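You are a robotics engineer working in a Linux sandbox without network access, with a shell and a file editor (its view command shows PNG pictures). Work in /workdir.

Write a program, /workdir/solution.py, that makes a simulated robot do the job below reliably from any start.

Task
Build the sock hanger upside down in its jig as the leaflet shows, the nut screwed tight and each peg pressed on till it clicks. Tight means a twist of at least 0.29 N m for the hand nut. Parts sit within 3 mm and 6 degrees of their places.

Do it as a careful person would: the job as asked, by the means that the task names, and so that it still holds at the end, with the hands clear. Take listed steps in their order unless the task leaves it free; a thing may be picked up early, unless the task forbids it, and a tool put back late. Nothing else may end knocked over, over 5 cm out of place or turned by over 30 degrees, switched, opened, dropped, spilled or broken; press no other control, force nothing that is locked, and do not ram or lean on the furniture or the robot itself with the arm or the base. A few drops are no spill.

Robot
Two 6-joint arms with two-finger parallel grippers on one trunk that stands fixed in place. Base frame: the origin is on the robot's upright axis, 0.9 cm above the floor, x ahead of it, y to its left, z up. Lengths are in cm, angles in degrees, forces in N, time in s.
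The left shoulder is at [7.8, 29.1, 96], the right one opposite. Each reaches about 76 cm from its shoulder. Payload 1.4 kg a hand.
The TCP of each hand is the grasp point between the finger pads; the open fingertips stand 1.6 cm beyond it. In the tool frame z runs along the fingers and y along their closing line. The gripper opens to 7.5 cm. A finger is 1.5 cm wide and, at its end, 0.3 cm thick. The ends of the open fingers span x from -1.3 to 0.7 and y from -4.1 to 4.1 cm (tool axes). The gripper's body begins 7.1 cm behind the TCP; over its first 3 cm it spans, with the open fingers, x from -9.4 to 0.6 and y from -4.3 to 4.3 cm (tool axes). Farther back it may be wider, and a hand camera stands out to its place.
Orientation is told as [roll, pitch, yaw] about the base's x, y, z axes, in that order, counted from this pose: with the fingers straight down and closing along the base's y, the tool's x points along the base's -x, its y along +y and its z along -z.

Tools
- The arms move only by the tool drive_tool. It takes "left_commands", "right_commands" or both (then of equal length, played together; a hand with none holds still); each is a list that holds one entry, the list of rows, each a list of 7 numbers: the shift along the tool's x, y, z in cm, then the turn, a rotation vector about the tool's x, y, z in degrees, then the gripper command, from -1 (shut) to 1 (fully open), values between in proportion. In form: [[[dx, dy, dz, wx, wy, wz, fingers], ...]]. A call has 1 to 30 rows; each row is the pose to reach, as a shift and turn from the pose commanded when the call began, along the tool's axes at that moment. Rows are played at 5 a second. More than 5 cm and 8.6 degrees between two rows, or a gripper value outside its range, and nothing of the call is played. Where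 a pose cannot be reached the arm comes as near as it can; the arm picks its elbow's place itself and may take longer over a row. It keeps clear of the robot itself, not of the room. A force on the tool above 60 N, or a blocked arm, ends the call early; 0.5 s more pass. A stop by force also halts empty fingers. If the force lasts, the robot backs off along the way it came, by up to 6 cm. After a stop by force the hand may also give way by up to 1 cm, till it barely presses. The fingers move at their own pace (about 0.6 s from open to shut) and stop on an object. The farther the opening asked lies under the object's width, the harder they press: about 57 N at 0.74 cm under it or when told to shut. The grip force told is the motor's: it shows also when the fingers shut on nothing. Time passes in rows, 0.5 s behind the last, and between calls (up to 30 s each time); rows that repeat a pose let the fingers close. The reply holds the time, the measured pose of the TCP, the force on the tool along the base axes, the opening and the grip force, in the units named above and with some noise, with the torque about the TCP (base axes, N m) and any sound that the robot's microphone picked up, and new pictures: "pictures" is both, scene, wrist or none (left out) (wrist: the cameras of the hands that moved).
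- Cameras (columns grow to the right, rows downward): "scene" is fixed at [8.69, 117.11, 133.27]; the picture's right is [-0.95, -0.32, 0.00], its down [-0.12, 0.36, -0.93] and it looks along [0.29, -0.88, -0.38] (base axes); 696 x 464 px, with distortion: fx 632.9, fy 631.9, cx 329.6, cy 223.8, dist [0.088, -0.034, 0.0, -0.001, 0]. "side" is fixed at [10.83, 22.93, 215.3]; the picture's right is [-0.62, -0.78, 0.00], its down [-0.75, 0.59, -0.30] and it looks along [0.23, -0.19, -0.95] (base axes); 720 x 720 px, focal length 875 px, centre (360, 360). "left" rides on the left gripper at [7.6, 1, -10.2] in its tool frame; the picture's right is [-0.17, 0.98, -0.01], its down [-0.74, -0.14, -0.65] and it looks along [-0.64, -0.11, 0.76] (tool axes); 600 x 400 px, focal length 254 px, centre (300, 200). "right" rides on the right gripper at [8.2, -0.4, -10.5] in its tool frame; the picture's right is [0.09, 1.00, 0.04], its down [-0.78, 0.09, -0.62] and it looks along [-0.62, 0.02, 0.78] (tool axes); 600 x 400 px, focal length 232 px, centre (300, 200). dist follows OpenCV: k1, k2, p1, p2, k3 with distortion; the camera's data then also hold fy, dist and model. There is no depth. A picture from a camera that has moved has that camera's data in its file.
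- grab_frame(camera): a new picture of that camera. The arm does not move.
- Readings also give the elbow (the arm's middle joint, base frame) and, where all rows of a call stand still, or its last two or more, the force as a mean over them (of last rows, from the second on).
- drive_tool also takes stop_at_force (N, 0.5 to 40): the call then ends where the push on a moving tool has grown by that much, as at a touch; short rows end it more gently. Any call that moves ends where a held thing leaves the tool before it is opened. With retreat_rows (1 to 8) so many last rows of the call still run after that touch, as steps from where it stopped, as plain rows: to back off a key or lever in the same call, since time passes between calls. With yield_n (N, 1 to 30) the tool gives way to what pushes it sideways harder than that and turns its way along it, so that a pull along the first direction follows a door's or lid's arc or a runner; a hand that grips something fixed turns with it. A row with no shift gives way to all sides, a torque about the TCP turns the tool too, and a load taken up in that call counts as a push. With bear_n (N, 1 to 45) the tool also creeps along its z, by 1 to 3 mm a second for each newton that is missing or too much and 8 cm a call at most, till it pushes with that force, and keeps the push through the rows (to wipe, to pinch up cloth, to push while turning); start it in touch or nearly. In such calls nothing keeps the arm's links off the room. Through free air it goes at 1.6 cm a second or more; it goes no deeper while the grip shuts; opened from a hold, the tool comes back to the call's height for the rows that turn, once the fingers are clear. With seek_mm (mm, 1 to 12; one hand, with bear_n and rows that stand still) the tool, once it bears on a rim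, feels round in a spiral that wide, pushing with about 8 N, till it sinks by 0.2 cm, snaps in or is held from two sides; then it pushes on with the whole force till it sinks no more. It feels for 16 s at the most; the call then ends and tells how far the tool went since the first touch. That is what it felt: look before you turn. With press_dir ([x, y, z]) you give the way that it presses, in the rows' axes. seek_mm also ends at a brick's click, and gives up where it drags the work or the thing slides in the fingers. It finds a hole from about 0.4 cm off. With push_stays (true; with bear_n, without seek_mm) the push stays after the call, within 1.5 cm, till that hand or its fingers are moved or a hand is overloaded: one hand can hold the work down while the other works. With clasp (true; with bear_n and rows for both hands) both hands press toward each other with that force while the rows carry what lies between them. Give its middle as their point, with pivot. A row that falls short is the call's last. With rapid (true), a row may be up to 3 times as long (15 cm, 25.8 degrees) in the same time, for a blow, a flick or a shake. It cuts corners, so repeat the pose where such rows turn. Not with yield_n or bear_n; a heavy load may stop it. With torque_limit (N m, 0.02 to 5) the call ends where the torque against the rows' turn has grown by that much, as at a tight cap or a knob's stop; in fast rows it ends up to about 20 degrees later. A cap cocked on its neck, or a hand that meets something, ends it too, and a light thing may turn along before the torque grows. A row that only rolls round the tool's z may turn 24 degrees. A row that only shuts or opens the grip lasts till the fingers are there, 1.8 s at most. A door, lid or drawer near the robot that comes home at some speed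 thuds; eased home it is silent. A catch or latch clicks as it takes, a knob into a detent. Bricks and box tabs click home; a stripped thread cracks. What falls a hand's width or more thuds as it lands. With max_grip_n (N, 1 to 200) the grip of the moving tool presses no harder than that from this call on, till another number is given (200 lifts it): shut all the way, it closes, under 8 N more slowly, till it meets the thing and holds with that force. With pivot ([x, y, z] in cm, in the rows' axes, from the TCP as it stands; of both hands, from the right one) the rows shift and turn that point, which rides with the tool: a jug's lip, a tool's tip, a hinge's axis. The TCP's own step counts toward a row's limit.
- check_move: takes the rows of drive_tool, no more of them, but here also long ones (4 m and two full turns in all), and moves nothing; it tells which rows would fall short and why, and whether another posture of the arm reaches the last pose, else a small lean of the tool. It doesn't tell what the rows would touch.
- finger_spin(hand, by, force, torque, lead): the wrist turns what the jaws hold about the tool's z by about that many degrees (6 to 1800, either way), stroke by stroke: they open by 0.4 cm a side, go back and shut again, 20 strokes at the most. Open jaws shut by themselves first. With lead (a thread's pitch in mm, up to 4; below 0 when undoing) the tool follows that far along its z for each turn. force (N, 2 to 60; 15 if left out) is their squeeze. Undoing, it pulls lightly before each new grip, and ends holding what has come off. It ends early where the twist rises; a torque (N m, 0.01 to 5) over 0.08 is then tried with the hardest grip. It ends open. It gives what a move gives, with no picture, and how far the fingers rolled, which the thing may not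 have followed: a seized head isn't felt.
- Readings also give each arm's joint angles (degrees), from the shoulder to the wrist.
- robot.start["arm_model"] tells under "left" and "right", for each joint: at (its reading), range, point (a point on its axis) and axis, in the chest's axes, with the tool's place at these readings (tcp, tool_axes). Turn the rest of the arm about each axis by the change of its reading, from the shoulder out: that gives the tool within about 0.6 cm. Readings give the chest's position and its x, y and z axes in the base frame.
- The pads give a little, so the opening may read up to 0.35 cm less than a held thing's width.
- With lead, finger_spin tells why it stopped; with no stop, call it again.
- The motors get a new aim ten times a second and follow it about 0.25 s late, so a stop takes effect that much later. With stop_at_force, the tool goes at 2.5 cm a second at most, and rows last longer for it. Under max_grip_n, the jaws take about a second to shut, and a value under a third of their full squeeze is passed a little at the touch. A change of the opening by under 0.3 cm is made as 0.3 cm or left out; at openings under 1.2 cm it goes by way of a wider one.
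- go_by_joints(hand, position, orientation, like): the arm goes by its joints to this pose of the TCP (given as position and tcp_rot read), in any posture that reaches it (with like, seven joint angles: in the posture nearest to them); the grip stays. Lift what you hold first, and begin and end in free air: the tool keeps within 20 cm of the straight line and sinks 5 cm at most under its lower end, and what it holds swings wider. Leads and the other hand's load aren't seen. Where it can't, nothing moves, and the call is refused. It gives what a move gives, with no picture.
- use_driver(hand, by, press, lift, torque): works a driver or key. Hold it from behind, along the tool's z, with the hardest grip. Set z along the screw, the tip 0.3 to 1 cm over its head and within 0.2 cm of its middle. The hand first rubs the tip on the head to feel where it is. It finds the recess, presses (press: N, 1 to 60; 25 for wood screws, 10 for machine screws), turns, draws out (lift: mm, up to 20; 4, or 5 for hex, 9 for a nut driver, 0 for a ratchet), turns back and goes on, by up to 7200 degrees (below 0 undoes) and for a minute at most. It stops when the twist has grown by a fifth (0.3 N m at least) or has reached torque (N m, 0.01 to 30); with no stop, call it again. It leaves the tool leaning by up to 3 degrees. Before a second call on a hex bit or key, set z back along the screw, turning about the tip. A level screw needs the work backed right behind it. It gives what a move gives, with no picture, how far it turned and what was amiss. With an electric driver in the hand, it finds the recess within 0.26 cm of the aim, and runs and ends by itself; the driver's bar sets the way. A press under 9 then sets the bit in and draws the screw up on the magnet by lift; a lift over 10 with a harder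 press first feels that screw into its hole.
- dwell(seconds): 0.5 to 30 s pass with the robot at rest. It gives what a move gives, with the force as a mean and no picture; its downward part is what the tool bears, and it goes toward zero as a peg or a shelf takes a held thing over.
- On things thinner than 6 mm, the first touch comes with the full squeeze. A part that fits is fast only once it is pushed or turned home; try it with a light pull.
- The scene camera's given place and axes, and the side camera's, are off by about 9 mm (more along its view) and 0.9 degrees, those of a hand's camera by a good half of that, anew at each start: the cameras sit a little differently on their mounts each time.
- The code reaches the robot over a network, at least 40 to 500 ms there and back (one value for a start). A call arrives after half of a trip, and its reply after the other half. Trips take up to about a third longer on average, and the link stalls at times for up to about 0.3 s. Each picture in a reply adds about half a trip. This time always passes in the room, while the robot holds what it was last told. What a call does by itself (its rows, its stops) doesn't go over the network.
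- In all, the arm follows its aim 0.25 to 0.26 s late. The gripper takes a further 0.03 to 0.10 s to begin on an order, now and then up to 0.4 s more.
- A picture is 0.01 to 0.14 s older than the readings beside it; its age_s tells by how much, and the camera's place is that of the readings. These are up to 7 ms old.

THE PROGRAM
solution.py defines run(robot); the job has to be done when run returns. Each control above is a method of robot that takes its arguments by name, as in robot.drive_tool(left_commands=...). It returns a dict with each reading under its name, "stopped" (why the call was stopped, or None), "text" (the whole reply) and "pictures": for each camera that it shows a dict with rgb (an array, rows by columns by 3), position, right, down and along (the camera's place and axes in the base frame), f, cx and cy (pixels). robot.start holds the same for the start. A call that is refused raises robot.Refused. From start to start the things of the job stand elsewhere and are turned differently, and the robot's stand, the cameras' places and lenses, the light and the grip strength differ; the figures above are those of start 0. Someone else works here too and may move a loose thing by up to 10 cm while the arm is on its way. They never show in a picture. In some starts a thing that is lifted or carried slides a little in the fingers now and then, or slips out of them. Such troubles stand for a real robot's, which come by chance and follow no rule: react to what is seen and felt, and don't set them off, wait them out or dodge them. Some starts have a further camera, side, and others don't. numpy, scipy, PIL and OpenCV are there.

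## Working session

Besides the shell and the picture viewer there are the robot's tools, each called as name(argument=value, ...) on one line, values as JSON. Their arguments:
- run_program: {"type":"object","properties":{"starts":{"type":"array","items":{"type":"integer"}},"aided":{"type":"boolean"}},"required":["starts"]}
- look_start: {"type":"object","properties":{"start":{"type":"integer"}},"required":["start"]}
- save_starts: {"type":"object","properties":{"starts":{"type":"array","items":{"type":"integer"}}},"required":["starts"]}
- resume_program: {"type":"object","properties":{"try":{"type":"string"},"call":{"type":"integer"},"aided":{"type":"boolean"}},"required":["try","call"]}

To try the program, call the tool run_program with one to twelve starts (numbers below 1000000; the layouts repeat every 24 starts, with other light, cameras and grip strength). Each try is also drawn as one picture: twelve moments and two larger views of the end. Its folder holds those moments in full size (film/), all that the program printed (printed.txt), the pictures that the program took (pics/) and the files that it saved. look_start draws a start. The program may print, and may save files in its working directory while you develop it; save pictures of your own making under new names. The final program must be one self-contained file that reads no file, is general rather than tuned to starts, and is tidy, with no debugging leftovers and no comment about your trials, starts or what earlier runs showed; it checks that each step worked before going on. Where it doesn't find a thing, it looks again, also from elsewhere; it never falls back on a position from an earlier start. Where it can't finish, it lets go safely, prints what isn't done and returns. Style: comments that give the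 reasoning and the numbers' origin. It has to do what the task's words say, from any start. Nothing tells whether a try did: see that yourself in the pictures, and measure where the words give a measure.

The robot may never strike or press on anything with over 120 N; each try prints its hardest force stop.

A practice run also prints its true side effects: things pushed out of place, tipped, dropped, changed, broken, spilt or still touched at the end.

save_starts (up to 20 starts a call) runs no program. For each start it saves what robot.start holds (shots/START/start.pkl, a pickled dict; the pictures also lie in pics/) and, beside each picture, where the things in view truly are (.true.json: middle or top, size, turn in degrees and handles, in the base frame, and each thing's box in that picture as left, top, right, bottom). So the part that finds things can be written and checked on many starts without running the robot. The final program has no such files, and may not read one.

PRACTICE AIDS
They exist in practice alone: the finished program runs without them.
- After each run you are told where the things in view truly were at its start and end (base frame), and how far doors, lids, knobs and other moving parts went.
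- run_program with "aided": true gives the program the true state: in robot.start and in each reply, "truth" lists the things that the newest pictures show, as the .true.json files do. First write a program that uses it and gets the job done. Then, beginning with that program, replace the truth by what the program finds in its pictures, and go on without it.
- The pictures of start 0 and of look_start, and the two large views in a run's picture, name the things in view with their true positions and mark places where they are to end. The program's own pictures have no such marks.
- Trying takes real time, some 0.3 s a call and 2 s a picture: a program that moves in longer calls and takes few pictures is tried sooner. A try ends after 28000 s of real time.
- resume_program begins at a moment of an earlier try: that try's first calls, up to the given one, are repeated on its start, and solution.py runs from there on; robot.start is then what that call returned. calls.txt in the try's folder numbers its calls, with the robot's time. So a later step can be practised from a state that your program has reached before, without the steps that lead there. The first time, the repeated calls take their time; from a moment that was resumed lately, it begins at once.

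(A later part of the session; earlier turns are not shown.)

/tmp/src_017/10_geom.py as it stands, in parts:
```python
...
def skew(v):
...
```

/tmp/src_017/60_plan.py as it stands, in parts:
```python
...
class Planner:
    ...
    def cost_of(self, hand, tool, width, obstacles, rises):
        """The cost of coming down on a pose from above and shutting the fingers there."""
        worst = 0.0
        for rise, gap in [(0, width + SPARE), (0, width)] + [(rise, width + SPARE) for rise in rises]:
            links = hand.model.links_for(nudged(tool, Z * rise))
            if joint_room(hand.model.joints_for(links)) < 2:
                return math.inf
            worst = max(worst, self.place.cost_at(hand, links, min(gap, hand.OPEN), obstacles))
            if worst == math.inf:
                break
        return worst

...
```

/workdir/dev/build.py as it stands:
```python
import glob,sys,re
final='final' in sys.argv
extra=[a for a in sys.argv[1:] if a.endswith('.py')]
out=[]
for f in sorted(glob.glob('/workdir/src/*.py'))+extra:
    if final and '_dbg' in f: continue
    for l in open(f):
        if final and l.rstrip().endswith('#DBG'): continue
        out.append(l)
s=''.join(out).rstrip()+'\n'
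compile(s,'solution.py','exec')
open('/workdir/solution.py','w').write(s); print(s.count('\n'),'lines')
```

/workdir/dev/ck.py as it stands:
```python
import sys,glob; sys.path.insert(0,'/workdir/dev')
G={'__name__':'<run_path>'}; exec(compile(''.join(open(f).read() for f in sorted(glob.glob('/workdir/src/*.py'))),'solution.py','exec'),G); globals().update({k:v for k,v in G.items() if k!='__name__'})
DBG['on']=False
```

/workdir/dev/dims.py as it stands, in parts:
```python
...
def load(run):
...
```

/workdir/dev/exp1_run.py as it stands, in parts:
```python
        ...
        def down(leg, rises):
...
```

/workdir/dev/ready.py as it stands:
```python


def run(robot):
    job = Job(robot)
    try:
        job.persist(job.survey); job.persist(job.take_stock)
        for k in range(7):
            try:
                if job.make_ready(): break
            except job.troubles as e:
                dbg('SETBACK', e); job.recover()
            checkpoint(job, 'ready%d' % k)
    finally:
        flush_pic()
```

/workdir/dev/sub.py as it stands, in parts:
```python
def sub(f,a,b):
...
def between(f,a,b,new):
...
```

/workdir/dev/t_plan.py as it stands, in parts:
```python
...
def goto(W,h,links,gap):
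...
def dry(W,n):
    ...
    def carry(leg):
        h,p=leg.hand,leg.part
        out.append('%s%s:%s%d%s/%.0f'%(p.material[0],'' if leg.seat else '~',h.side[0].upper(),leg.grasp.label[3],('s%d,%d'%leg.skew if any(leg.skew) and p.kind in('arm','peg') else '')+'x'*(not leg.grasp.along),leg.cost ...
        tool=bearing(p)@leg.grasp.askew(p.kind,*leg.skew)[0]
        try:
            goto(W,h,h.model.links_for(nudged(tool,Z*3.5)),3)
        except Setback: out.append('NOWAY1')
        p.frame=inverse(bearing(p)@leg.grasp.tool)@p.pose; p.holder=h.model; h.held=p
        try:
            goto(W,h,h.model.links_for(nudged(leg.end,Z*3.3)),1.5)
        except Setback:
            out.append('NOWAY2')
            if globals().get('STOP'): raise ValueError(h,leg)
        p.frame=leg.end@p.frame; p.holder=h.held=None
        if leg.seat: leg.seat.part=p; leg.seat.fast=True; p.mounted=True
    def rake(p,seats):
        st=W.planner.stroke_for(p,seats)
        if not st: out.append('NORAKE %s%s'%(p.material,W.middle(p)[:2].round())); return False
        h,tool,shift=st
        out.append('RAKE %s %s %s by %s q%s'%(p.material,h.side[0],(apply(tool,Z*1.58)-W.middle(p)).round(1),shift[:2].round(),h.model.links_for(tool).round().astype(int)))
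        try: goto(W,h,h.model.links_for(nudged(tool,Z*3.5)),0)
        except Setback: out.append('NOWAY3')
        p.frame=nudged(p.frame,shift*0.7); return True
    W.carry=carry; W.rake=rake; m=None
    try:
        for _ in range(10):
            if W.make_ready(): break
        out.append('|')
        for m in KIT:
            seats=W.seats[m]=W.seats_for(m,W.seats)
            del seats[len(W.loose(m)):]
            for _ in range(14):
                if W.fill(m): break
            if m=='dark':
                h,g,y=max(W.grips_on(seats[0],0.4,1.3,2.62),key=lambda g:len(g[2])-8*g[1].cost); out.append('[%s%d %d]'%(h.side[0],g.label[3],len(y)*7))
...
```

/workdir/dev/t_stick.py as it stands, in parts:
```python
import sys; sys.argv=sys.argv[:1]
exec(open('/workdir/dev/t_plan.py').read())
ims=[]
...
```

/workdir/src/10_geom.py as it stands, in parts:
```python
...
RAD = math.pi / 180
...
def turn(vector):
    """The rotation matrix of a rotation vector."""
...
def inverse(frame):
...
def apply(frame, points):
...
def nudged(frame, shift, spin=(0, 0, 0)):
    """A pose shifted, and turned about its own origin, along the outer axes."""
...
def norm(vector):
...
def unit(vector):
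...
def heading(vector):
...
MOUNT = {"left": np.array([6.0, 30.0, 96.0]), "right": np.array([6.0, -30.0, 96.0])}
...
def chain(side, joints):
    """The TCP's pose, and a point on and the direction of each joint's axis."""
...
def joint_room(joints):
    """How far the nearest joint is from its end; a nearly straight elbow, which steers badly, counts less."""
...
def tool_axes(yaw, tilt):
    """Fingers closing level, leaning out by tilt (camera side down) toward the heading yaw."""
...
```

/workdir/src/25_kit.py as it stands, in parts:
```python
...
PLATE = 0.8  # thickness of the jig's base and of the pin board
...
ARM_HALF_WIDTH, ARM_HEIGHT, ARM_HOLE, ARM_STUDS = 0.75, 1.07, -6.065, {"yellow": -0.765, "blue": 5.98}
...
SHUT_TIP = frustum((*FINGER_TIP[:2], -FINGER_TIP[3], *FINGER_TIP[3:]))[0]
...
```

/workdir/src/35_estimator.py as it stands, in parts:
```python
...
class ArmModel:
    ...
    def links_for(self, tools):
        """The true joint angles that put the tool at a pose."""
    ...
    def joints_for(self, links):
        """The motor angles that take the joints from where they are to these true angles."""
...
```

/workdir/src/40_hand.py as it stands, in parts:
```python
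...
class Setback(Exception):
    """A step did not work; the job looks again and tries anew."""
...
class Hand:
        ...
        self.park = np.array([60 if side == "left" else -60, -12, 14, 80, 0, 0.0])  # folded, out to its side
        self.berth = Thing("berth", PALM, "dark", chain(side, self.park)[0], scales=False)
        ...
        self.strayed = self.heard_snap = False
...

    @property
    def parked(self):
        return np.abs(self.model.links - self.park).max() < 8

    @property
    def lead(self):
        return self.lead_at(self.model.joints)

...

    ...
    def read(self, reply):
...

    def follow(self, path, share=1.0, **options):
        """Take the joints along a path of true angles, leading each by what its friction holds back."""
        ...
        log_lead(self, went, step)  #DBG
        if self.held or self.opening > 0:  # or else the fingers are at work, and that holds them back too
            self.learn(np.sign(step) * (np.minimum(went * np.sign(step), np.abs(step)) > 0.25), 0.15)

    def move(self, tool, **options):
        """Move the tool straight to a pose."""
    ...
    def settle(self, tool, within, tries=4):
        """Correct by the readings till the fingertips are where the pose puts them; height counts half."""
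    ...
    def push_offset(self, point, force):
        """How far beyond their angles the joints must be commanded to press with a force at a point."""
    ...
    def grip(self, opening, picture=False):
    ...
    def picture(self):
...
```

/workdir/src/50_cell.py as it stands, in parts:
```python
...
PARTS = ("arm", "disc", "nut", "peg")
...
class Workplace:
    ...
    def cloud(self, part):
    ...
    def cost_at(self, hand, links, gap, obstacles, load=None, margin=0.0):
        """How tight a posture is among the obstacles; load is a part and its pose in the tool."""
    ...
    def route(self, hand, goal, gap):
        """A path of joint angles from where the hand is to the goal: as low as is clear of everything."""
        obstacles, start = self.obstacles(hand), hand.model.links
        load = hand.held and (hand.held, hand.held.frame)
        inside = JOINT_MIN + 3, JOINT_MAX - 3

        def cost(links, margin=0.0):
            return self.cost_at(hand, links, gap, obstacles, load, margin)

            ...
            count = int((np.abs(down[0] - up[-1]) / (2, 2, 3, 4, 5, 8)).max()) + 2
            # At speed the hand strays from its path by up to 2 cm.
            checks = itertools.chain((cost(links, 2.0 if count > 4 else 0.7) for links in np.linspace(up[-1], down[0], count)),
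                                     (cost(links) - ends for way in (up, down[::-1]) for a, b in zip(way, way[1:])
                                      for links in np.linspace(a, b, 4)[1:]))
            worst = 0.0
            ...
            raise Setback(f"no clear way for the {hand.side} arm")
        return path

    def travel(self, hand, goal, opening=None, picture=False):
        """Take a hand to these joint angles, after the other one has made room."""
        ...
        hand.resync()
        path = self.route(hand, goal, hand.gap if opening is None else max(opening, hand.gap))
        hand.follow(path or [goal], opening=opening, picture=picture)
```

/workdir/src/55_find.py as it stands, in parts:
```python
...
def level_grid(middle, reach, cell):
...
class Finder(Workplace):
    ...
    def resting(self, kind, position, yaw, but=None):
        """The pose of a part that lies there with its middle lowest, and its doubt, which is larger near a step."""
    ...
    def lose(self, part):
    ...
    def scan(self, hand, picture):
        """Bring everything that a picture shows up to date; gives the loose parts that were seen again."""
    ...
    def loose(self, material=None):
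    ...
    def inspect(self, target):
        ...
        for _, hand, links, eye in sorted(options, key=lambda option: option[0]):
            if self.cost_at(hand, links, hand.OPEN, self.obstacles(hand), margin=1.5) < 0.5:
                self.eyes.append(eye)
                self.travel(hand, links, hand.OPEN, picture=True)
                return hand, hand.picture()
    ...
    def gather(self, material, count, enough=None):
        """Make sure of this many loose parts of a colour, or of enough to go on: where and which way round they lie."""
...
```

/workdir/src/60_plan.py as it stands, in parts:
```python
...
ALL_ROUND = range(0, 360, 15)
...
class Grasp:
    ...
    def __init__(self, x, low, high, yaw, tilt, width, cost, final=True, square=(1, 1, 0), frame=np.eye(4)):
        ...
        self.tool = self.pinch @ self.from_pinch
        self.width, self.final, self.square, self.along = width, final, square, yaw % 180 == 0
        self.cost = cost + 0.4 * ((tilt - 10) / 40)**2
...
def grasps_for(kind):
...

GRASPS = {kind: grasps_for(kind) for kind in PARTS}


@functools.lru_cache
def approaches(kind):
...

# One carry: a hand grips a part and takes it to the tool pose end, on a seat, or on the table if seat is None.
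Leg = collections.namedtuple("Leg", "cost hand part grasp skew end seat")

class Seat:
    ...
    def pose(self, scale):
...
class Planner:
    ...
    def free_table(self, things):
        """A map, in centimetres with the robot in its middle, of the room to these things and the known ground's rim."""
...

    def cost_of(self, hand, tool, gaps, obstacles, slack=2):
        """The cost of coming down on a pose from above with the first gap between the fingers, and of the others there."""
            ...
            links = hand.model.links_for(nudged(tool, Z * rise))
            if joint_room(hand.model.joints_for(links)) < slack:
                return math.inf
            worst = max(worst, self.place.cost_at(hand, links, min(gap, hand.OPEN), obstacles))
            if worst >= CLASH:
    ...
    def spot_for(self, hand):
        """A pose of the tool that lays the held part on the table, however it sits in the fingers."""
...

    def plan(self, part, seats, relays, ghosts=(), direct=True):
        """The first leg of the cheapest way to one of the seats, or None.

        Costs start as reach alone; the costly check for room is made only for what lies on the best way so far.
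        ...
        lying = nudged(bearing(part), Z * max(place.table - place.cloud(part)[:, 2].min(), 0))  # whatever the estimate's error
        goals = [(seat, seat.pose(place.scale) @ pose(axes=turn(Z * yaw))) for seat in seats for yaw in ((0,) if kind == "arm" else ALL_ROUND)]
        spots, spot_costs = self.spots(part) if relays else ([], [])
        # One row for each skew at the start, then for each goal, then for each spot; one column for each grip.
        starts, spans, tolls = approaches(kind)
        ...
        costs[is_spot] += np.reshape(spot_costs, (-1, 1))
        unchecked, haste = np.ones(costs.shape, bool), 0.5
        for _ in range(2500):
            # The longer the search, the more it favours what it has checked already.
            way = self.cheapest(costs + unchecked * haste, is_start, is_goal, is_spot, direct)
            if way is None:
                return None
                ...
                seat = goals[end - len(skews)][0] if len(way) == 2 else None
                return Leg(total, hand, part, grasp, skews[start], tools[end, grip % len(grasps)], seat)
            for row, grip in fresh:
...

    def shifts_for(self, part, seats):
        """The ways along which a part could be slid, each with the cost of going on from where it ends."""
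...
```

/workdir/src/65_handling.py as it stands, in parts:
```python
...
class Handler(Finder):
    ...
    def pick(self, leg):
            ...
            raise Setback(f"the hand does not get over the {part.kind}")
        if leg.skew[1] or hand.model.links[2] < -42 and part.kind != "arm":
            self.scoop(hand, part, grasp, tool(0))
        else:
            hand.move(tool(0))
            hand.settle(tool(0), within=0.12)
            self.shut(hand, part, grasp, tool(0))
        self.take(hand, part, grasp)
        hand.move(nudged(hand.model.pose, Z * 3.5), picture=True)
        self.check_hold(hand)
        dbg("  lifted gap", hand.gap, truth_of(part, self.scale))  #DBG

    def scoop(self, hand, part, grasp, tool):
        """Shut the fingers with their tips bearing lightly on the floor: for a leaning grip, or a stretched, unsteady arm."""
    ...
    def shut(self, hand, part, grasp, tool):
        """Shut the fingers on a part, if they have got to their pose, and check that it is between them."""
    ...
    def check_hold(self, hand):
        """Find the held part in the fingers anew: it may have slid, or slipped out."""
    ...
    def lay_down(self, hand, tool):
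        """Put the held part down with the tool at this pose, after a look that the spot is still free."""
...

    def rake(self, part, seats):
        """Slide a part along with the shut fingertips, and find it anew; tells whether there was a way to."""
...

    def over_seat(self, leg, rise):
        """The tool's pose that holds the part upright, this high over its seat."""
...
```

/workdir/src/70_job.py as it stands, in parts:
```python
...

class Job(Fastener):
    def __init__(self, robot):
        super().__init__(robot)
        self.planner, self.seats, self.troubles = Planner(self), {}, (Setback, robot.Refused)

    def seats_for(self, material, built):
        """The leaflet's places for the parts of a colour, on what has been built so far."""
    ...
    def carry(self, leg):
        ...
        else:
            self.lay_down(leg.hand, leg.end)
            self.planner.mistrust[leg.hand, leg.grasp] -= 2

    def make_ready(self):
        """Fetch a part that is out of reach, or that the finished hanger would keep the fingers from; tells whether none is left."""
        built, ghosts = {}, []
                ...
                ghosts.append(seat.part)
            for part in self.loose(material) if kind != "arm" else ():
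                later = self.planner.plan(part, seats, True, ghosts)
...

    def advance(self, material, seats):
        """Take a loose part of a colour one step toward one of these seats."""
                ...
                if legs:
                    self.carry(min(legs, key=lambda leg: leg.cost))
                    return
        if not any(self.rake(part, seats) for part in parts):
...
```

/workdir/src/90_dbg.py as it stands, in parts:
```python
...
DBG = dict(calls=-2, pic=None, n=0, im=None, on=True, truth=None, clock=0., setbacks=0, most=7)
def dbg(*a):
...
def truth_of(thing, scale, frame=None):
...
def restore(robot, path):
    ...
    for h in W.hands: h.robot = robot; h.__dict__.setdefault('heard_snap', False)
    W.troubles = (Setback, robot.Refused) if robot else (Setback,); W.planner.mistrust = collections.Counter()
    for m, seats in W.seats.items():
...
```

```bash
cd /workdir && cp -r src /tmp/src_before_rake && cat > src/62_rake.py <<'EOF'
# ---------------------------------------------------------------------------
# Raking. A part that lies too far out or too tight for the open fingers is
# slid along: with the shut fingertips, or with a loose hanger arm for a stick.
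# ---------------------------------------------------------------------------

TIP_RADIUS = 0.7  # of the stick's end; leaning fingertips come to about the same


class Floor:
    """The ground around a part that is to be slid. Places on it are complex numbers, counted from the part's middle."""

    CELL, REACH = 0.5, 30

    def __init__(self, place, part, ground):
        self.middle, cloud = place.middle(part), place.cloud(part)
        self.grid = level_grid(self.middle, self.REACH, self.CELL)
        level = min(place.heights(cloud).max(), PLATE * place.scale)
        self.middle[2] = place.table + level
        heights = place.heights(self.grid.reshape(-1, 3), ("jig", "board", "leaflet", *PARTS), part)
        free = heights.reshape(self.grid.shape[:2]) < level + 0.5
        self.room = self.CELL * (ndimage.distance_transform_edt(free) - ndimage.distance_transform_edt(~free) + 0.5 - free)
        self.slope = np.tensordot((1j, 1), np.gradient(self.room), 1)
        self.rim = ground[tuple(np.int32(self.grid[..., axis] + 120.5) for axis in (0, 1))]
        # From above, the part counts as a bar with round ends.
        outline = (cloud - self.middle) @ (1, 1j, 0)
        self.axis = np.exp(0.5j * np.angle((outline**2).sum()))
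        self.radius = np.ptp((outline / self.axis).imag) / 2
        self.half = max(np.ptp((outline / self.axis).real) / 2 - self.radius, 0)
        self.inertia = np.mean(np.abs(outline)**2)

    def at(self, values, places):
        return ndimage.map_coordinates(values, (np.array([places.imag, places.real]) + self.REACH) / self.CELL, order=1)

    def points(self, places):
        return self.middle + np.stack([places.real, places.imag, 0 * places.real], -1)

    def way_left(self, hand):
        """How far it is from each place, round the walls, to an open one in easy reach; tight passages count longer."""
        reach, near = (norm((self.grid - point)[..., :2]) for point in (MOUNT[hand.side], self.middle))
        faults = np.abs(reach - 38) - 10, 4.5 - np.minimum(self.room, self.rim), (4 - near) / 4
        left = 8 * np.maximum(faults, 0).sum(0)
        step = self.CELL * (np.interp(self.room, (0, 0.8, 2.7), (20, 3, 1)) + 5 * (self.rim == 0))
        for _ in range(70):
            straight, slant = (cv2.erode(left, cv2.getStructuringElement(form, (3, 3))) for form in (cv2.MORPH_CROSS, cv2.MORPH_RECT))
            left = np.min([left, straight + step, slant + math.sqrt(2) * step], 0)
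        return left

    def nearest(self, tip, middle, axis):
        return middle + axis * np.clip(((tip - middle) / axis).real, -self.half, self.half)

    def slide(self, tip, way):
        """Push the part slowly, in thought, from where tips touch it; yields its spine every 2 mm, and whether it has jammed."""
        middle, axis, jammed = 0 * tip, self.axis + 0 * tip, False

        def shove(point, normal, force, depth):
            lever = np.conj(point - middle)
            spin = (lever * force).imag / self.inertia
            amount = np.maximum(depth, 0) / ((force / normal).real + (lever * normal).imag * spin)
            return middle + amount * force, axis * np.exp(1j * amount * spin)

        while True:
            tip = tip + 0.2 * way
            gap = self.nearest(tip, middle, axis) - tip
            normal, depth = np.exp(1j * np.angle(gap)), self.radius + TIP_RADIUS - np.abs(gap)
            jammed = jammed | (depth > 0.6) | (self.at(self.room, tip) < TIP_RADIUS)
            force = normal * np.exp(1j * np.clip(np.angle(way / normal), -0.35, 0.35))  # within the cone of friction
            middle, axis = shove(tip + normal * TIP_RADIUS, normal, force, depth)
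            for along in np.linspace(-self.half, self.half, 5):
                point = middle + axis * along
                normal = np.exp(1j * np.angle(self.at(self.slope, point)))
                middle, axis = shove(point, normal, normal, self.radius - self.at(self.room, point))
            yield np.array([middle - axis * self.half, middle, middle + axis * self.half]), jammed

    def strokes(self, hand):
        """The strokes that bring the part on: their starts, their ends, and their mean gains if they stray by 3 mm."""
        way, share, stray = np.meshgrid(np.exp(1j * RAD * np.arange(0, 360, 20)), np.linspace(-0.75, 0.75, 7), (0, -0.3, 0.3))
        aside = 1j * way * (share * (self.half * np.abs((self.axis / way).imag) + self.radius) + stray)
        line = aside + np.multiply.outer(np.arange(-10, 10, 0.1), way)
        touching = np.abs(self.nearest(line, 0, self.axis) - line) < self.radius + TIP_RADIUS
        touch, left = np.take_along_axis(line, touching.argmax(0)[None], 0)[0], self.way_left(hand)
        before = self.at(left, self.axis * self.half * np.arange(-1, 2)).mean()
        found = []
        for steps, (spine, jammed) in zip(range(1, 41), self.slide(touch, way)):
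            for run_up in (0.6, 2.5) if steps in (12, 24, 40) else ():  # leaning fingers need the longer one
                gain = np.where(jammed, -10, before - self.at(left, spine).mean(0)).mean(-1) - 0.1 * run_up
                start, end = ((touch + way * length)[..., 0] for length in (-run_up, 0.2 * steps))
                good = (gain > 0.5) & (self.at(self.room, start) > TIP_RADIUS)
                found.append((self.points(start[good]), self.points(end[good]), gain[good]))
        return [np.concatenate(column) for column in zip(*found)]


# A hand takes its tool from the pose start along shift; or else it first has to make the carry fetch, to get a stick.
Stroke = collections.namedtuple("Stroke", "cost hand start shift fetch")


class Raker(Planner):
    def stroke_with(self, hand, load, starts, ends, gains):
        """The best of these strokes for a hand with shut fingers, or with a stick and its pose in the tool; or None.

        The fingers needn't close level for it, so the tool may roll its camera aside and lean far out.
        """
        place, tip = self.place, SHUT_TIP
        if load:
            tip = np.array(sorted(apply(load[1], load[0].shape.corners[0] * place.scale), key=norm)[4:])
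        axes = np.array([tool_axes(heading(starts[0] - MOUNT[hand.side]) + swivel, tilt) @ turn(Z * roll) for swivel, tilt, roll in
                         itertools.product(range(-45, 46, 15), (0, 20, 35, 44, 52, 60, 70), range(-100, 101, 25))])
        tools = np.array([pose((*-corners.mean(0)[:2], -corners[:, 2].min()), turned) for turned in axes for corners in [tip @ turned.T]])
        tools = np.tile(tools, (2, len(starts), 1, 1, 1))
        tools[..., :3, 3] += np.array([starts, ends])[:, :, None]
        room = joint_room(hand.model.links_for(tools)).min(0)
        costs = np.where(room < 2, np.inf, 8 / np.clip(room, 2, 25)) + 3 * (1 + axes[:, 2] @ unit(tip.mean(0)))
        costs += [[self.mistrust[hand, heading(shift) // 45] - 3 * math.sqrt(gain)] for shift, gain in zip(ends - starts, gains)]
        unchecked, dislike, obstacles = np.ones(costs.shape, bool), np.zeros(costs.shape), place.obstacles(hand, load and load[0])
        for _ in range(1500):
            best = np.unravel_index((costs + unchecked * dislike).argmin(), costs.shape)
            start, shift = tools[0][best], (ends - starts)[best[0]]
            if costs[best] > 8:
                break
            if not unchecked[best]:
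                return Stroke(costs[best], hand, start, shift, None)
            gap = 2 * ARM_HALF_WIDTH * bool(load)
            costs[best] += self.cost_of(hand, nudged(start, Z * 0.5), [gap], obstacles, load) / 2
            for share in (1, 0.66, 0.33):
                if costs[best] < math.inf:
                    fixed = [thing for thing in obstacles if thing.mounted or thing.kind not in PARTS]
                    costs[best] += self.cost_of(hand, nudged(start, shift * share + Z * 0.5), [gap], fixed, load) / 6
            unchecked[best] = False
            dislike[best[0]] += 0.1  # so the search spreads over other strokes and other leans
            dislike[:, best[1]] += 0.1
        return None

    def stroke_for(self, part):
        """The next stroke that rakes a part in, or None."""
        place, options = self.place, []
        floor = Floor(place, part, self.free_table(()))
        for hand in [hand for hand in place.hands if hand.held] or place.hands:
            strokes = floor.strokes(hand)
            if not strokes[0].size:
                continue
            options.append(self.stroke_with(hand, hand.held and (hand.held, hand.held.frame), *strokes))
            fetches = [self.plan(stick, (), True, wielder=hand) for stick in place.loose("teal") if stick is not part and not hand.held]
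            fetch = min(filter(None, fetches), key=lambda leg: leg.cost, default=None)
            stroke = fetch and self.stroke_with(hand, (fetch.part, inverse(STICK_GRASPS[0].tool)), *strokes)
            if stroke:
                options.append(stroke._replace(cost=stroke.cost + 1 + fetch.cost / 8, fetch=fetch))
        dbg("RAKE?", part.material, floor.middle, [(s.hand.side[0], round(s.cost, 1), s.shift[:2].round(1), s.fetch and round(s.fetch.cost)) for s in options if s])  #DBG
        return min(filter(None, options), key=lambda stroke: stroke.cost, default=None)


EOF
cat > /tmp/e.py <<'EOF'
exec(open('/workdir/dev/sub.py').read())
between('60', "    def shifts_for(self", None, "\n")
sub('60', '''GRASPS = {kind: grasps_for(kind) for kind in PARTS}
''', '''GRASPS = {kind: grasps_for(kind) for kind in PARTS}
# Held so, an arm stands out ahead on the camera's side, and hangs upright from a tool that leans far out.
STICK_GRASPS = [grasp for grasp in GRASPS["arm"] if (inverse(grasp.tool)[:3, 3] > (2.6, -1, 2)).all()]
''')
sub('60', '''# One carry: a hand grips a part and takes it to the tool pose end, on a seat, or on the table if seat is None.
Leg = collections.namedtuple("Leg", "cost hand part grasp skew end seat")''',
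'''# One carry: a hand grips a part and takes it to the tool pose end: on a seat, on the table if seat is None, and
# nowhere if end is None too. Of the cost of the part's whole way, risk is the share of this first grip.
Leg = collections.namedtuple("Leg", "cost risk hand part grasp skew end seat")''')
sub('60', "def cost_of(self, hand, tool, gaps, obstacles, slack=2):", "def cost_of(self, hand, tool, gaps, obstacles, load=None):")
sub('60', "joints_for(links)) < slack:", "joints_for(links)) < 2:")
sub('60', "min(gap, hand.OPEN), obstacles))", "min(gap, hand.OPEN), obstacles, load))")
sub('60', '''ghosts=(), direct=True):
        """The first leg of the cheapest way to one of the seats, or None.
''', '''ghosts=(), direct=True, wielder=None):
        """The first leg of the cheapest way to one of the seats, or into the hand that is to wield it as a stick; or None.
''')
sub('60', '''else ALL_ROUND)]
        spots,''', '''else ALL_ROUND)]
        goals = goals or [(None, lying)]
        spots,''')
sub('60', '''        unchecked, haste = np.ones(costs.shape, bool), 0.5
''', '''        unchecked, haste = np.ones(costs.shape, bool), 0.5
        if wielder:
            costs[is_goal] = [0 if hand is wielder and grasp in STICK_GRASPS else np.inf for hand, grasp in grips]
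            unchecked[is_goal] = False
''')
sub('60', '''                return Leg(total, hand, part, grasp, skews[start], tools[end, grip % len(grasps)], seat)''',
'''                tool = None if wielder and len(way) == 2 else tools[end, grip % len(grasps)]
                return Leg(total, costs[start, grip], hand, part, grasp, skews[start], tool, seat)''')
EOF
python /tmp/e.py; tail -5 src/60_plan.py; cat dev/sub.py; python - <<'EOF'
exec(open('/workdir/dev/ck.py').read())
for g in GRASPS['arm']:
    if abs(g.label[0])>2.3 and g.label[3]<=0: print(g.label, inverse(g.tool)[:3,3], g in STICK_GRASPS)
EOF
```

```text
                    grip = grip_of[spot]
                way.append((last[grip], grip))
        return way


def sub(f,a,b):
    f=f if '/' in f else __import__('glob').glob(f'/workdir/src/{f}*')[0]
    s=open(f).read(); assert s.count(a)==1,(f,s.count(a),a); open(f,'w').write(s.replace(a,b))
def between(f,a,b,new):
    f=f if '/' in f else __import__('glob').glob(f'/workdir/src/{f}*')[0]
    s=open(f).read(); assert s.count(a)==1,(f,s.count(a),a); i=s.index(a); j=s.index(b,i+1) if b else len(s); open(f,'w').write(s[:i]+new+s[j:])
(-2.4, 0.22, 0, -32) [-3.26  0.    0.25] False
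(-2.4, 0.22, 0, -24) [-3.07  0.    0.77] False
(-2.4, 0.22, 0, -12) [-2.89  0.    1.34] False
(-2.4, 0.22, 0, 0) [-2.67  0.    1.8 ] False
(-2.4, 0.22, 180, -32) [ 0.81 -0.    2.8 ] False
(-2.4, 0.22, 180, -24) [ 1.31 -0.    2.72] False
(-2.4, 0.22, 180, -12) [ 1.81 -0.    2.34] False
(-2.4, 0.22, 180, 0) [ 2.13 -0.    1.8 ] False
(-4.2, 0.22, 0, -32) [-4.79  0.   -0.7 ] False
(-4.2, 0.22, 0, -24) [-4.72  0.    0.04] False
(-4.2, 0.22, 0, -12) [-4.65  0.    0.97] False
(-4.2, 0.22, 0, 0) [-4.47  0.    1.8 ] False
(-4.2, 0.22, 180, -32) [ 2.34 -0.    3.75] False
(-4.2, 0.22, 180, -24) [ 2.96 -0.    3.46] True
(-4.2, 0.22, 180, -12) [ 3.57 -0.    2.71] True
(-4.2, 0.22, 180, 0) [ 3.93 -0.    1.8 ] False
(3.6, 0.22, 0, -32) [1.83 0.   3.43] False
(3.6, 0.22, 0, -24) [2.41 0.   3.21] False
(3.6, 0.22, 0, -12) [2.98 0.   2.59] True
(3.6, 0.22, 0, 0) [3.33 0.   1.8 ] False
(3.6, 0.22, 180, -32) [-4.28  0.   -0.38] False
(3.6, 0.22, 180, -24) [-4.17  0.    0.28] False
(3.6, 0.22, 180, -12) [-4.06  0.    1.09] False
(3.6, 0.22, 180, 0) [-3.87  0.    1.8 ] False
```

```bash
cd /workdir && cat > /tmp/e.py <<'EOF'
exec(open('/workdir/dev/sub.py').read())
sub('60', "if (inverse(grasp.tool)[:3, 3] > (2.6, -1, 2)).all()]", "if not grasp.final and grasp.tilt < -20 and inverse(grasp.tool)[0, 3] > 0]")
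sub('60', "self.width, self.final, self.square, self.along = width, final, square, yaw % 180 == 0",
          "self.tilt, self.width, self.final, self.square, self.along = tilt, width, final, square, yaw % 180 == 0")
sub('60', "# Held so, an arm stands out ahead on the camera's side,", "# Held by its end so, an arm stands out ahead on the camera's side,")
# route / travel
sub('50', '''"""A path of joint angles from where the hand is to the goal: as low as is clear of everything."""''',
          '''"""A path of joint angles from where the hand is to the goal, as low as is clear of everything; and how tight it is."""''')
sub('50', '''            # At speed the hand strays from its path by up to 2 cm.
''', '''            # At speed the hand strays from its path by up to 2 cm. Out of a tight place it has to get; into one, it needn't.
''')
sub('50', '''                                     (cost(links) - ends for way in (up, down[::-1]) for a, b in zip(way, way[1:])
                                      for links in np.linspace(a, b, 4)[1:]))''',
'''                                     (weight * (cost(links) - ends) for weight, way in ((1, up), (2, down[::-1]))
                                      for a, b in zip(way, way[1:]) for links in np.linspace(a, b, 4)[1:]))''')
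sub('50', "        return path\n", "        return path or [goal], least\n")
between('50', "        path = self.route(hand, goal,", None, '''        path, tightness = self.route(hand, goal, hand.gap if opening is None else max(opening, hand.gap))
        hand.follow(path, opening=opening, picture=picture, pace=0.4 if tightness > 1 else 1.0)
        if norm((chain(hand.side, hand.model.links)[0] - chain(hand.side, goal)[0])[:3, 3]) > 1.5: dbg("  ARRIVED off by", (chain(hand.side, hand.model.links)[0] - chain(hand.side, goal)[0])[:3, 3], "tight %.1f" % tightness)  #DBG
        if norm((chain(hand.side, hand.model.links)[0] - chain(hand.side, goal)[0])[:3, 3]) > 2.5:
            raise Setback(f"the {hand.side} arm was held up")


''')
# inspect with a held stick
sub('55', '''            if self.cost_at(hand, links, hand.OPEN, self.obstacles(hand), margin=1.5) < 0.5:
                self.eyes.append(eye)
                self.travel(hand, links, hand.OPEN, picture=True)''',
'''            if self.cost_at(hand, links, hand.OPEN, self.obstacles(hand), hand.load, 1.5) < 0.5:
                self.eyes.append(eye)
                self.travel(hand, links, None if hand.held else hand.OPEN, picture=True)''')
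sub('40', '''    @property
    def lead(self):''', '''    @property
    def load(self):
        return self.held and (self.held, self.held.frame)

    @property
    def lead(self):''')
sub('50', "        load = hand.held and (hand.held, hand.held.frame)\n", "")
sub('50', "return self.cost_at(hand, links, gap, obstacles, load, margin)", "return self.cost_at(hand, links, gap, obstacles, hand.load, margin)")
sub('62', "hand.held and (hand.held, hand.held.frame)", "hand.load")
sub('40', "def follow(self, path, share=1.0, **options):", "def follow(self, path, share=1.0, free=True, **options):")
sub('40', "        if self.held or self.opening > 0:  # or else the fingers are at work, and that holds them back too\n", "        if free:  # or else what the hand touches has held the joints back too\n")
between('65', "    def rake(self, part, seats):", "    def over_seat(", '''    def stroke(self, part, stroke):
        """Slide a part along, with the tip bearing lightly on the floor, and find it anew; gives it, or None."""
        (_, hand, tool, shift, _), before, count = stroke, self.middle(part), len(self.loose(part.material))
        self.planner.mistrust[hand, heading(shift) // 45] += 1  # it stays only if the part doesn't move
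        self.travel(hand, hand.model.links_for(nudged(tool, Z * 3.5)), 0, picture=True)
        if hand.held:
            frame = hand.held.frame
            self.check_hold(hand)
            if norm(hand.held.frame[:3, 0] - frame[:3, 0]) > 0.05:
                raise Setback("the stick has slid in the fingers")
        self.scan(hand, hand.picture())
        if part not in self.things or norm(self.middle(part) - before) > 1.2:
            raise Setback(f"the {part.kind} is not where it was")
        tool = nudged(tool, self.middle(part) - before)
        hand.settle(nudged(tool, Z * 1.8), within=0.25)
        press = hand.push_offset(before, -Z * 2)
        path = [hand.model.links_for(nudged(tool, shift * share)) for share in np.linspace(0, 1, int(2 * norm(shift)))]
        hand.follow(path[:1] + [links + press for links in path], free=False)
        hand.move(nudged(tool, shift - unit(shift) * 0.4 + Z * 3.5), picture=True)
        dbg("  RAKED", shift, truth_of(part, self.scale), "yaw before %.0f" % heading(part.pose[:3, 2 * (part.kind == "peg")]), hand.model.links.round())  #DBG
        part.frame = nudged(part.frame, shift / 2)
        self.lose(part)
        others = self.loose(part.material)
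        self.scan(hand, hand.picture())
        self.gather(part.material, count)
        part = next((new for new in self.loose(part.material) if new not in others), None)
        self.planner.mistrust[hand, heading(shift) // 45] -= bool(part and norm(self.middle(part) - before) > 1)
        return part

''')
sub('65', '''        if leg.skew[1] or hand.model.links[2] < -42 and part.kind != "arm":
            self.scoop(hand, part, grasp, tool(0))
        else:
            hand.move(tool(0))
            hand.settle(tool(0), within=0.12)
            self.shut(hand, part, grasp, tool(0))
''', '''        try:
            if leg.skew[1] or hand.model.links[2] < -42 and part.kind != "arm":
                self.scoop(hand, part, grasp, tool(0))
            else:
                hand.move(tool(0))
                hand.settle(tool(0), within=0.12)
                self.shut(hand, part, grasp, tool(0))
        except Setback:
            self.lose(part)  # it wasn't there, or it has been pushed: it has to be found anew
            raise
''')
sub('70', "Planner(self)", "Raker(self)")
sub('70', '''            self.lay_down(leg.hand, leg.end)
            self.planner.mistrust[leg.hand, leg.grasp] -= 2
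''', '''            if leg.end is not None:
                self.lay_down(leg.hand, leg.end)
            self.planner.mistrust[leg.hand, leg.grasp] -= 2

    def rake(self, part, seats):
        """Slide a part along till it is easy to grip; tells whether there was a way to."""
        raked = False
        while part and self.strokes_left and (stroke := self.planner.stroke_for(part)):
            raked = True
            self.strokes_left -= 1
            if stroke.fetch:
                self.carry(stroke.fetch)
            elif (part := self.stroke(part, stroke)) and (leg := self.planner.plan(part, seats, True)) and leg.risk < self.RISKY - 3:
                break
        for hand in self.hands:
            if hand.held:
                self.lay_down(hand, self.planner.spot_for(hand))
        return raked
''')
sub('70', '''class Job(Fastener):
''', '''class Job(Fastener):
    RISKY = 11  # what a grip costs whose fingers come down 40 degrees askew, or brush another part

''')
sub('70', "(Setback, robot.Refused)\n", "(Setback, robot.Refused)\n        self.ready, self.strokes_left = set(), 50\n")
between('70', "            for part in self.loose(material) if kind", "    def advance(", '''            for part in self.loose(material):
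                if part not in self.ready and self.fetch(part, seats, ghosts):
                    return False
                self.ready.add(part)
        return True

    def fetch(self, part, seats, ghosts):
        """Take a part a step toward the open table if it lies in the jig, or badly; tells whether it did."""
        later, in_jig = self.planner.plan(part, seats, True, ghosts), self.heights(self.middle(part)[None], ("jig",))[0]
        hemmed_in = in_jig or not later or later.risk > 5 and norm(part.position - self.jig.position) < 22
        now = hemmed_in and self.planner.plan(part, seats, True, direct=False)
        if hemmed_in: dbg("CLEAR?", part.material, part.position, later and round(later.risk, 1), now and round(now.risk, 1))  #DBG
        leg = now if now and (in_jig or not later or later.risk > now.risk + 3) else later
        if (not leg or leg.risk > self.RISKY) and self.rake(part, seats):
            return True
        if leg is not later:
            self.carry(leg)
        return leg is not later

''')
sub('70', '"""Fetch a part that is out of reach, or that the finished hanger would keep the fingers from; tells whether none is left."""',
          '"""Clear the jig, and fetch what is out of reach or would be once the hanger stands; tells whether all is ready."""')
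sub('70', '''                    self.carry(min(legs, key=lambda leg: leg.cost))
                    return''', '''                    leg = min(legs, key=lambda leg: leg.cost)
                    if leg.risk < self.RISKY + 3 or not self.rake(leg.part, seats):
                        self.carry(leg)
                    return''')
between('/workdir/dev/t_plan.py', "    def rake(p,seats):", "    try:\n        for _ in range(10)", '''    def stroke(p,st):
        _,h,tool,shift,_=st
        tip=apply(tool,SHUT_TIP.mean(0)) if not h.held else np.mean(sorted(apply(tool@h.held.frame,h.held.shape.corners[0]*W.scale),key=lambda q:norm(q-tool[:3,3]))[4:],0)
        F=Floor(W,p,W.planner.free_table(())); t=np.array([(tip-F.middle)@(1,1j,0)]); way=np.array([unit(shift)@(1,1j,0)])
        for _,(sp,j) in zip(range(int(norm(shift)/.2)),F.slide(t+np.random.normal(0,.2)*1j*way,way)): pass
        mv=F.points(sp[1])[0]-F.middle; an=np.angle((sp[2]-sp[0])[0]/F.axis)/RAD if F.half>.1 else 0
        out.append('\\n  RAKE %s %s%s at %s tip %s by %s -> %s %.0f q%s c%.1f'%(p.material,h.side[0],'|'*bool(h.held),(F.middle-W.hub.position)[:2].round(1),(tip-F.middle)[:2].round(1),shift[:2].round(1),mv[:2].round(1),an,h.model.links_for(tool).round().astype(int),st.cost))
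        try: goto(W,h,h.model.links_for(nudged(tool,Z*3.5)),0)
        except Setback: out.append('NOWAY3')
        c=W.middle(p); p.frame=pose(c+mv,turn(Z*an))@pose(-c)@p.frame; p.frame=W.resting(p.kind,W.middle(p),heading(p.pose[:3,2*(p.kind=='peg')]),p)[0]; return p
    def lay(h,tool):
        p=h.held; out.append('lay')
        try: goto(W,h,h.model.links_for(nudged(tool,Z*3.5)),1.5)
        except Setback: out.append('NOWAY4')
        p.frame=tool@p.frame; p.holder=h.held=None
    W.carry=carry; W.stroke=stroke; W.lay_down=lay; m=None; W.planner=Raker(W); W.ready=set(); W.strokes_left=50
''')
sub('/workdir/dev/t_plan.py', "h.held=p\n", "h.held=p\n        if leg.end is None: out.append('STICK'); return\n")
sub('/workdir/dev/t_plan.py', "for _ in range(10):", "for _ in range(20):")
sub('90', "W.planner.mistrust = collections.Counter()", "W.planner = Raker(W); W.__dict__.setdefault('ready', set()); W.__dict__.setdefault('strokes_left', 50)")
EOF
python /tmp/e.py; python --version; python dev/build.py; (timeout 560 python dev/t_plan.py 10 24 15 > /tmp/p1.txt 2>&1 & timeout 560 python dev/t_plan.py 31 37 6 > /tmp/p2.txt 2>&1; wait); cat /tmp/p1.txt /tmp/p2.txt | sed 's/| t.*//' | cut -c1-330
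```

```text
Python 3.13.15
2650 lines
10 [51.  6.] 24s y~:L44/11 t~:L-24/2 STICK 
  RAKE yellow l| at [ 8.7 -0.6] tip [ 0.9 -3.4] by [-4.3  7.4] -> [-2.7  5.2] -91 q[-20  50 -11  -3 -32  22] c-6.1 
  RAKE yellow l| at [6.  4.6] tip [ 4.4 -3.2] by [-8.   6.7] -> [-5.  4.] 67 q[-19  43   3 -15 -15   9] c-8.1 lay y~:L-12/12 
24 [51.  7.] 39s y~:L12/13 t~:L-24/2 STICK 
  RAKE yellow l| at [7.6 5.4] tip [ 1.1 -1.5] by [-5.1  1.8] -> [-2.9  1.7] -58 q[ -9  44   0   0 -43  32] c-3.7 lay y~:L20x/15 b~:R44s10,15/22 t~:L-24/2 STICK 
  RAKE blue l| at [ 9.4 -0.4] tip [ 0.7 -3.8] by [-4.3  7.4] -> [-2.7  5. ] -96 q[-31  54 -23  12  26 -23] c-5.2 
  RAKE blue l| at [6.7 4.6] tip [ 5.6 -1.4] by [-9.9  3.6] -> [-5.7  2.3] 78 q[-19  43   5 -18   0   0] c-7.7 
  RAKE blue l| at [1.  6.9] tip [ 1.6 -1.3] by [-6.6  5.5] -> [-6.1  5.1] -37 q[-23  30  21 -11  14 -11] c-5.1 lay b~:L24/11 
15 [ 46. -36.] 20s t~:R12/12 t~:R-24/2 STICK 
  RAKE teal r| at [25.3 31.9] tip [1.5 1.3] by [-6.6 -5.5] -> [-6.1 -5.1] -6 q[ 23  64 -22 -20  15 -30] c-6.9 lay 
  RAKE teal r at [19.2 26.8] tip [-0.5  4.1] by [-6.6 -5.5] -> [-3.7 -3.6] 46 q[ 21  69 -32  19  -8  87] c-5.2 
31 [52. -1.] 22s t~:L-24/2 STICK 
  RAKE orange l| at [21.4 12.1] tip [ 3.4 -2. ] by [-8.1  2.9] -> [-7.4  2.7] 0 q[-16  68 -35 -13 -16  31] c-7.2 
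  RAKE orange l| at [14.  14.8] tip [ 3.8 -1.4] by [-8.1  2.9] -> [-7.4  2.7] 0 q[-14  52  -5 -27  -3   1] c-8.0 lay y~:R34/9 t~:L-24/2 STICK 
  RAKE yellow l| at [19.6 -3.3] tip [-1.1 -2.4] by [1.5 8.5] -> [1.5 6.9] -60 q[-26  71 -45  15 -40  79] c-4.2 
  RAKE yellow l| at [21.1  3.6] tip [ 0.1 -2.9] by [1.5 8.5] -> [1.3 6.9] 55 q[-25  67 -36   2 -25  66] c-4.9 
  RAKE yellow l| at [22.4 10.4] tip [ 1.  -1.8] by [-4.3  7.4] -> [-3.9  6.7] 1 q[-18  66 -30 -16 -13  30] c-6.4 lay b~:R24/11 
37 [47.  1.] 21s b~:L24/10 b~:R34s-10,0/14 t~:R-24/3 STICK 
  RAKE blue r| at [ 29.4 -22.7] tip [ 3. -4.] by [-5.2  9.1] -> [-3.2  6.1] 39 q[  4  68 -32 -15   1   0] c-6.5 
  RAKE blue r| at [ 26.2 -16.5] tip [ 3.1 -2.6] by [-8.   6.7] -> [-6.  5.] 13 q[ 10  62 -21 -21   1   0] c-7.0 lay t~:L-24/2 STICK 
  RAKE red l| at [19.  -0.9] tip [ 0.4 -2.2] by [-1.5  8.5] -> [-1.5  7.6] 0 q[-20  63 -26 -12 -37  15] c-8.0 lay 
6 [51. -2.] 23s d~:L34/8 y~:L44x/14 y~:R44/12 t~:L-24/2 STICK 
  RAKE red l| at [18.3 -6.3] tip [-0. -3.] by [1.5 8.5] -> [1.4 6.9] 57 q[-34  70 -39   2 -25  65] c-5.3 
  RAKE red l| at [19.8  0.6] tip [ 0.3 -2. ] by [-1.5  8.5] -> [-1.4  7.7] 15 q[-28  63 -25  -4 -25  65] c-6.4 
  RAKE red l| at [18.4  8.3] tip [ 2.  -3.4] by [-5.2  9.1] -> [-4.2  4.1] 78 q[-18  62 -22 -19 -16   6] c-7.9 
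  RAKE red l| at [14.1 12.4] tip [2. 0.] by [-8.6  0. ] -> [-7.8  0. ] -21 q[-17  47   6 -32  -1   0] c-7.7 lay 
```

```bash
cd /workdir && sed -i 's/range(7)/range(12)/' dev/ready.py && python dev/build.py dev/ready.py
```

```text
2666 lines
```

run_program(starts=[31,24], aided=true)

```text
start 31: the program ran to its end; ended at 832 s after 328 calls; force stops 0; side effects: none; picture: runs/031_start31/film.png
truly, at the start (base frame, cm): hanger arm middle [41.2, 17.8, 75.8], turned 7.0 degrees; hanger arm middle [56.3, 32.5, 75.8], turned -56.0 degrees; hanger arm middle [49.1, 36.4, 75.8], turned -81.0 degrees; hanger arm middle [41.6, 35.2, 75.8], turned 65.0 degrees; clamp disc middle [73.5, 11.3, 75.2], turned 11.0 degrees; swivel peg middle [59.3, -31.5, 75.5], turned 28.0 degrees; swivel peg middle [37.7, -13.2, 75.5], turned 173.0 degrees; swivel peg middle [33.1, -28.5, 75.5], turned 137.0 degrees; swivel peg middle [50.2, -10.0, 76.5], turned -88.0 degrees; swivel peg middle [71.7, -4.1, 75.5], turned 16.0 degrees; swivel peg middle [54.5, -16.6, 75.5], turned 69.0 degrees; swivel peg middle [55.4, -11.1, 76.5], turned -153.0 degrees; swivel peg middle [54.1, -38.8, 75.5], turned 125.0 degrees; hand nut middle [67.6, -15.7, 76.1], turned 68.0 degrees; swivel peg middle [33.3, -17.4, 75.5], turned 171.0 degrees; pin board middle [45.8, -26.7, 75.6], turned -93.0 degrees
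truly, at the end (base frame, cm): hanger arm middle [60.1, -23.4, 75.8], turned -120.0 degrees; hanger arm middle [56.3, 32.5, 75.8], turned -56.0 degrees; hanger arm middle [47.4, 24.3, 75.8], turned 90.0 degrees; hanger arm middle [41.6, 35.2, 75.8], turned 65.0 degrees; clamp disc middle [68.4, 24.0, 75.2], turned -59.0 degrees; swivel peg middle [59.3, -31.5, 75.5], turned 28.0 degrees; swivel peg middle [37.7, -13.2, 75.5], turned 173.0 degrees; swivel peg middle [33.1, -28.5, 75.5], turned 137.0 degrees; swivel peg middle [59.7, -36.3, 75.5], turned -149.0 degrees; swivel peg middle [66.7, 15.5, 75.5], turned 9.0 degrees; swivel peg middle [54.5, -16.6, 75.5], turned 69.0 degrees; swivel peg middle [39.2, 20.1, 75.5], turned -149.0 degrees; swivel peg middle [54.1, -38.8, 75.5], turned 125.0 degrees; hand nut middle [67.6, -15.7, 76.1], turned 68.0 degrees; swivel peg middle [33.3, -17.4, 75.5], turned 171.0 degrees; pin board middle [45.8, -26.7, 75.6], turned -93.0 degrees

start 24: the program ran to its end; ended at 662 s after 250 calls; force stops 0; side effects: none; picture: runs/031_start24/film.png
truly, at the start (base frame, cm): hanger arm middle [39.3, 27.4, 74.2], turned -47.0 degrees; hanger arm middle [51.4, 42.1, 74.2], turned -179.0 degrees; hanger arm middle [33.2, 12.1, 74.2], turned -73.0 degrees; hanger arm middle [55.2, 35.7, 74.2], turned 12.0 degrees; clamp disc middle [51.4, 25.2, 73.5], turned 0.0 degrees; swivel peg middle [40.6, -18.8, 73.9], turned 146.0 degrees; swivel peg middle [57.9, -9.8, 73.9], turned -135.0 degrees; swivel peg middle [40.0, -7.2, 74.7], turned -171.0 degrees; swivel peg middle [60.0, 6.3, 74.8], turned 89.0 degrees; swivel peg middle [59.2, 12.0, 74.8], turned -152.0 degrees; swivel peg middle [48.1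, -3.0, 74.8], turned 61.0 degrees; swivel peg middle [50.0, -38.0, 73.9], turned -145.0 degrees; swivel peg middle [65.9, -28.0, 73.9], turned -114.0 degrees; hand nut middle [36.3, -21.0, 74.4], turned -131.0 degrees; swivel peg middle [39.2, -11.7, 73.9], turned -96.0 degrees; hanger hub middle [51.3, 6.6, 79.1], turned -82.0 degrees
truly, at the end (base frame, cm): hanger arm middle [36.7, 28.2, 74.2], turned -121.0 degrees; hanger arm middle [51.4, 42.1, 74.2], turned -179.0 degrees; hanger arm middle [68.2, -15.8, 74.2], turned -117.0 degrees; hanger arm middle [55.2, 35.7, 74.2], turned 12.0 degrees; clamp disc middle [51.4, 25.2, 73.5], turned 0.0 degrees; swivel peg middle [40.6, -18.8, 73.9], turned 146.0 degrees; swivel peg middle [57.9, -9.8, 73.9], turned -135.0 degrees; swivel peg middle [45.2, 31.6, 73.9], turned -61.0 degrees; swivel peg middle [36.8, -8.1, 73.9], turned 43.0 degrees; swivel peg middle [40.0, 23.5, 73.9], turned -152.0 degrees; swivel peg middle [32.4, 16.5, 73.9], turned 90.0 degrees; swivel peg middle [50.0, -38.0, 73.9], turned -145.0 degrees; swivel peg middle [65.9, -28.0, 73.9], turned -114.0 degrees; hand nut middle [36.3, -21.0, 74.4], turned -131.0 degrees; swivel peg middle [39.2, -11.7, 73.9], turned -96.0 degrees; pin board middle [51.3, -23.4, 73.9], turned -106.0 degrees
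```

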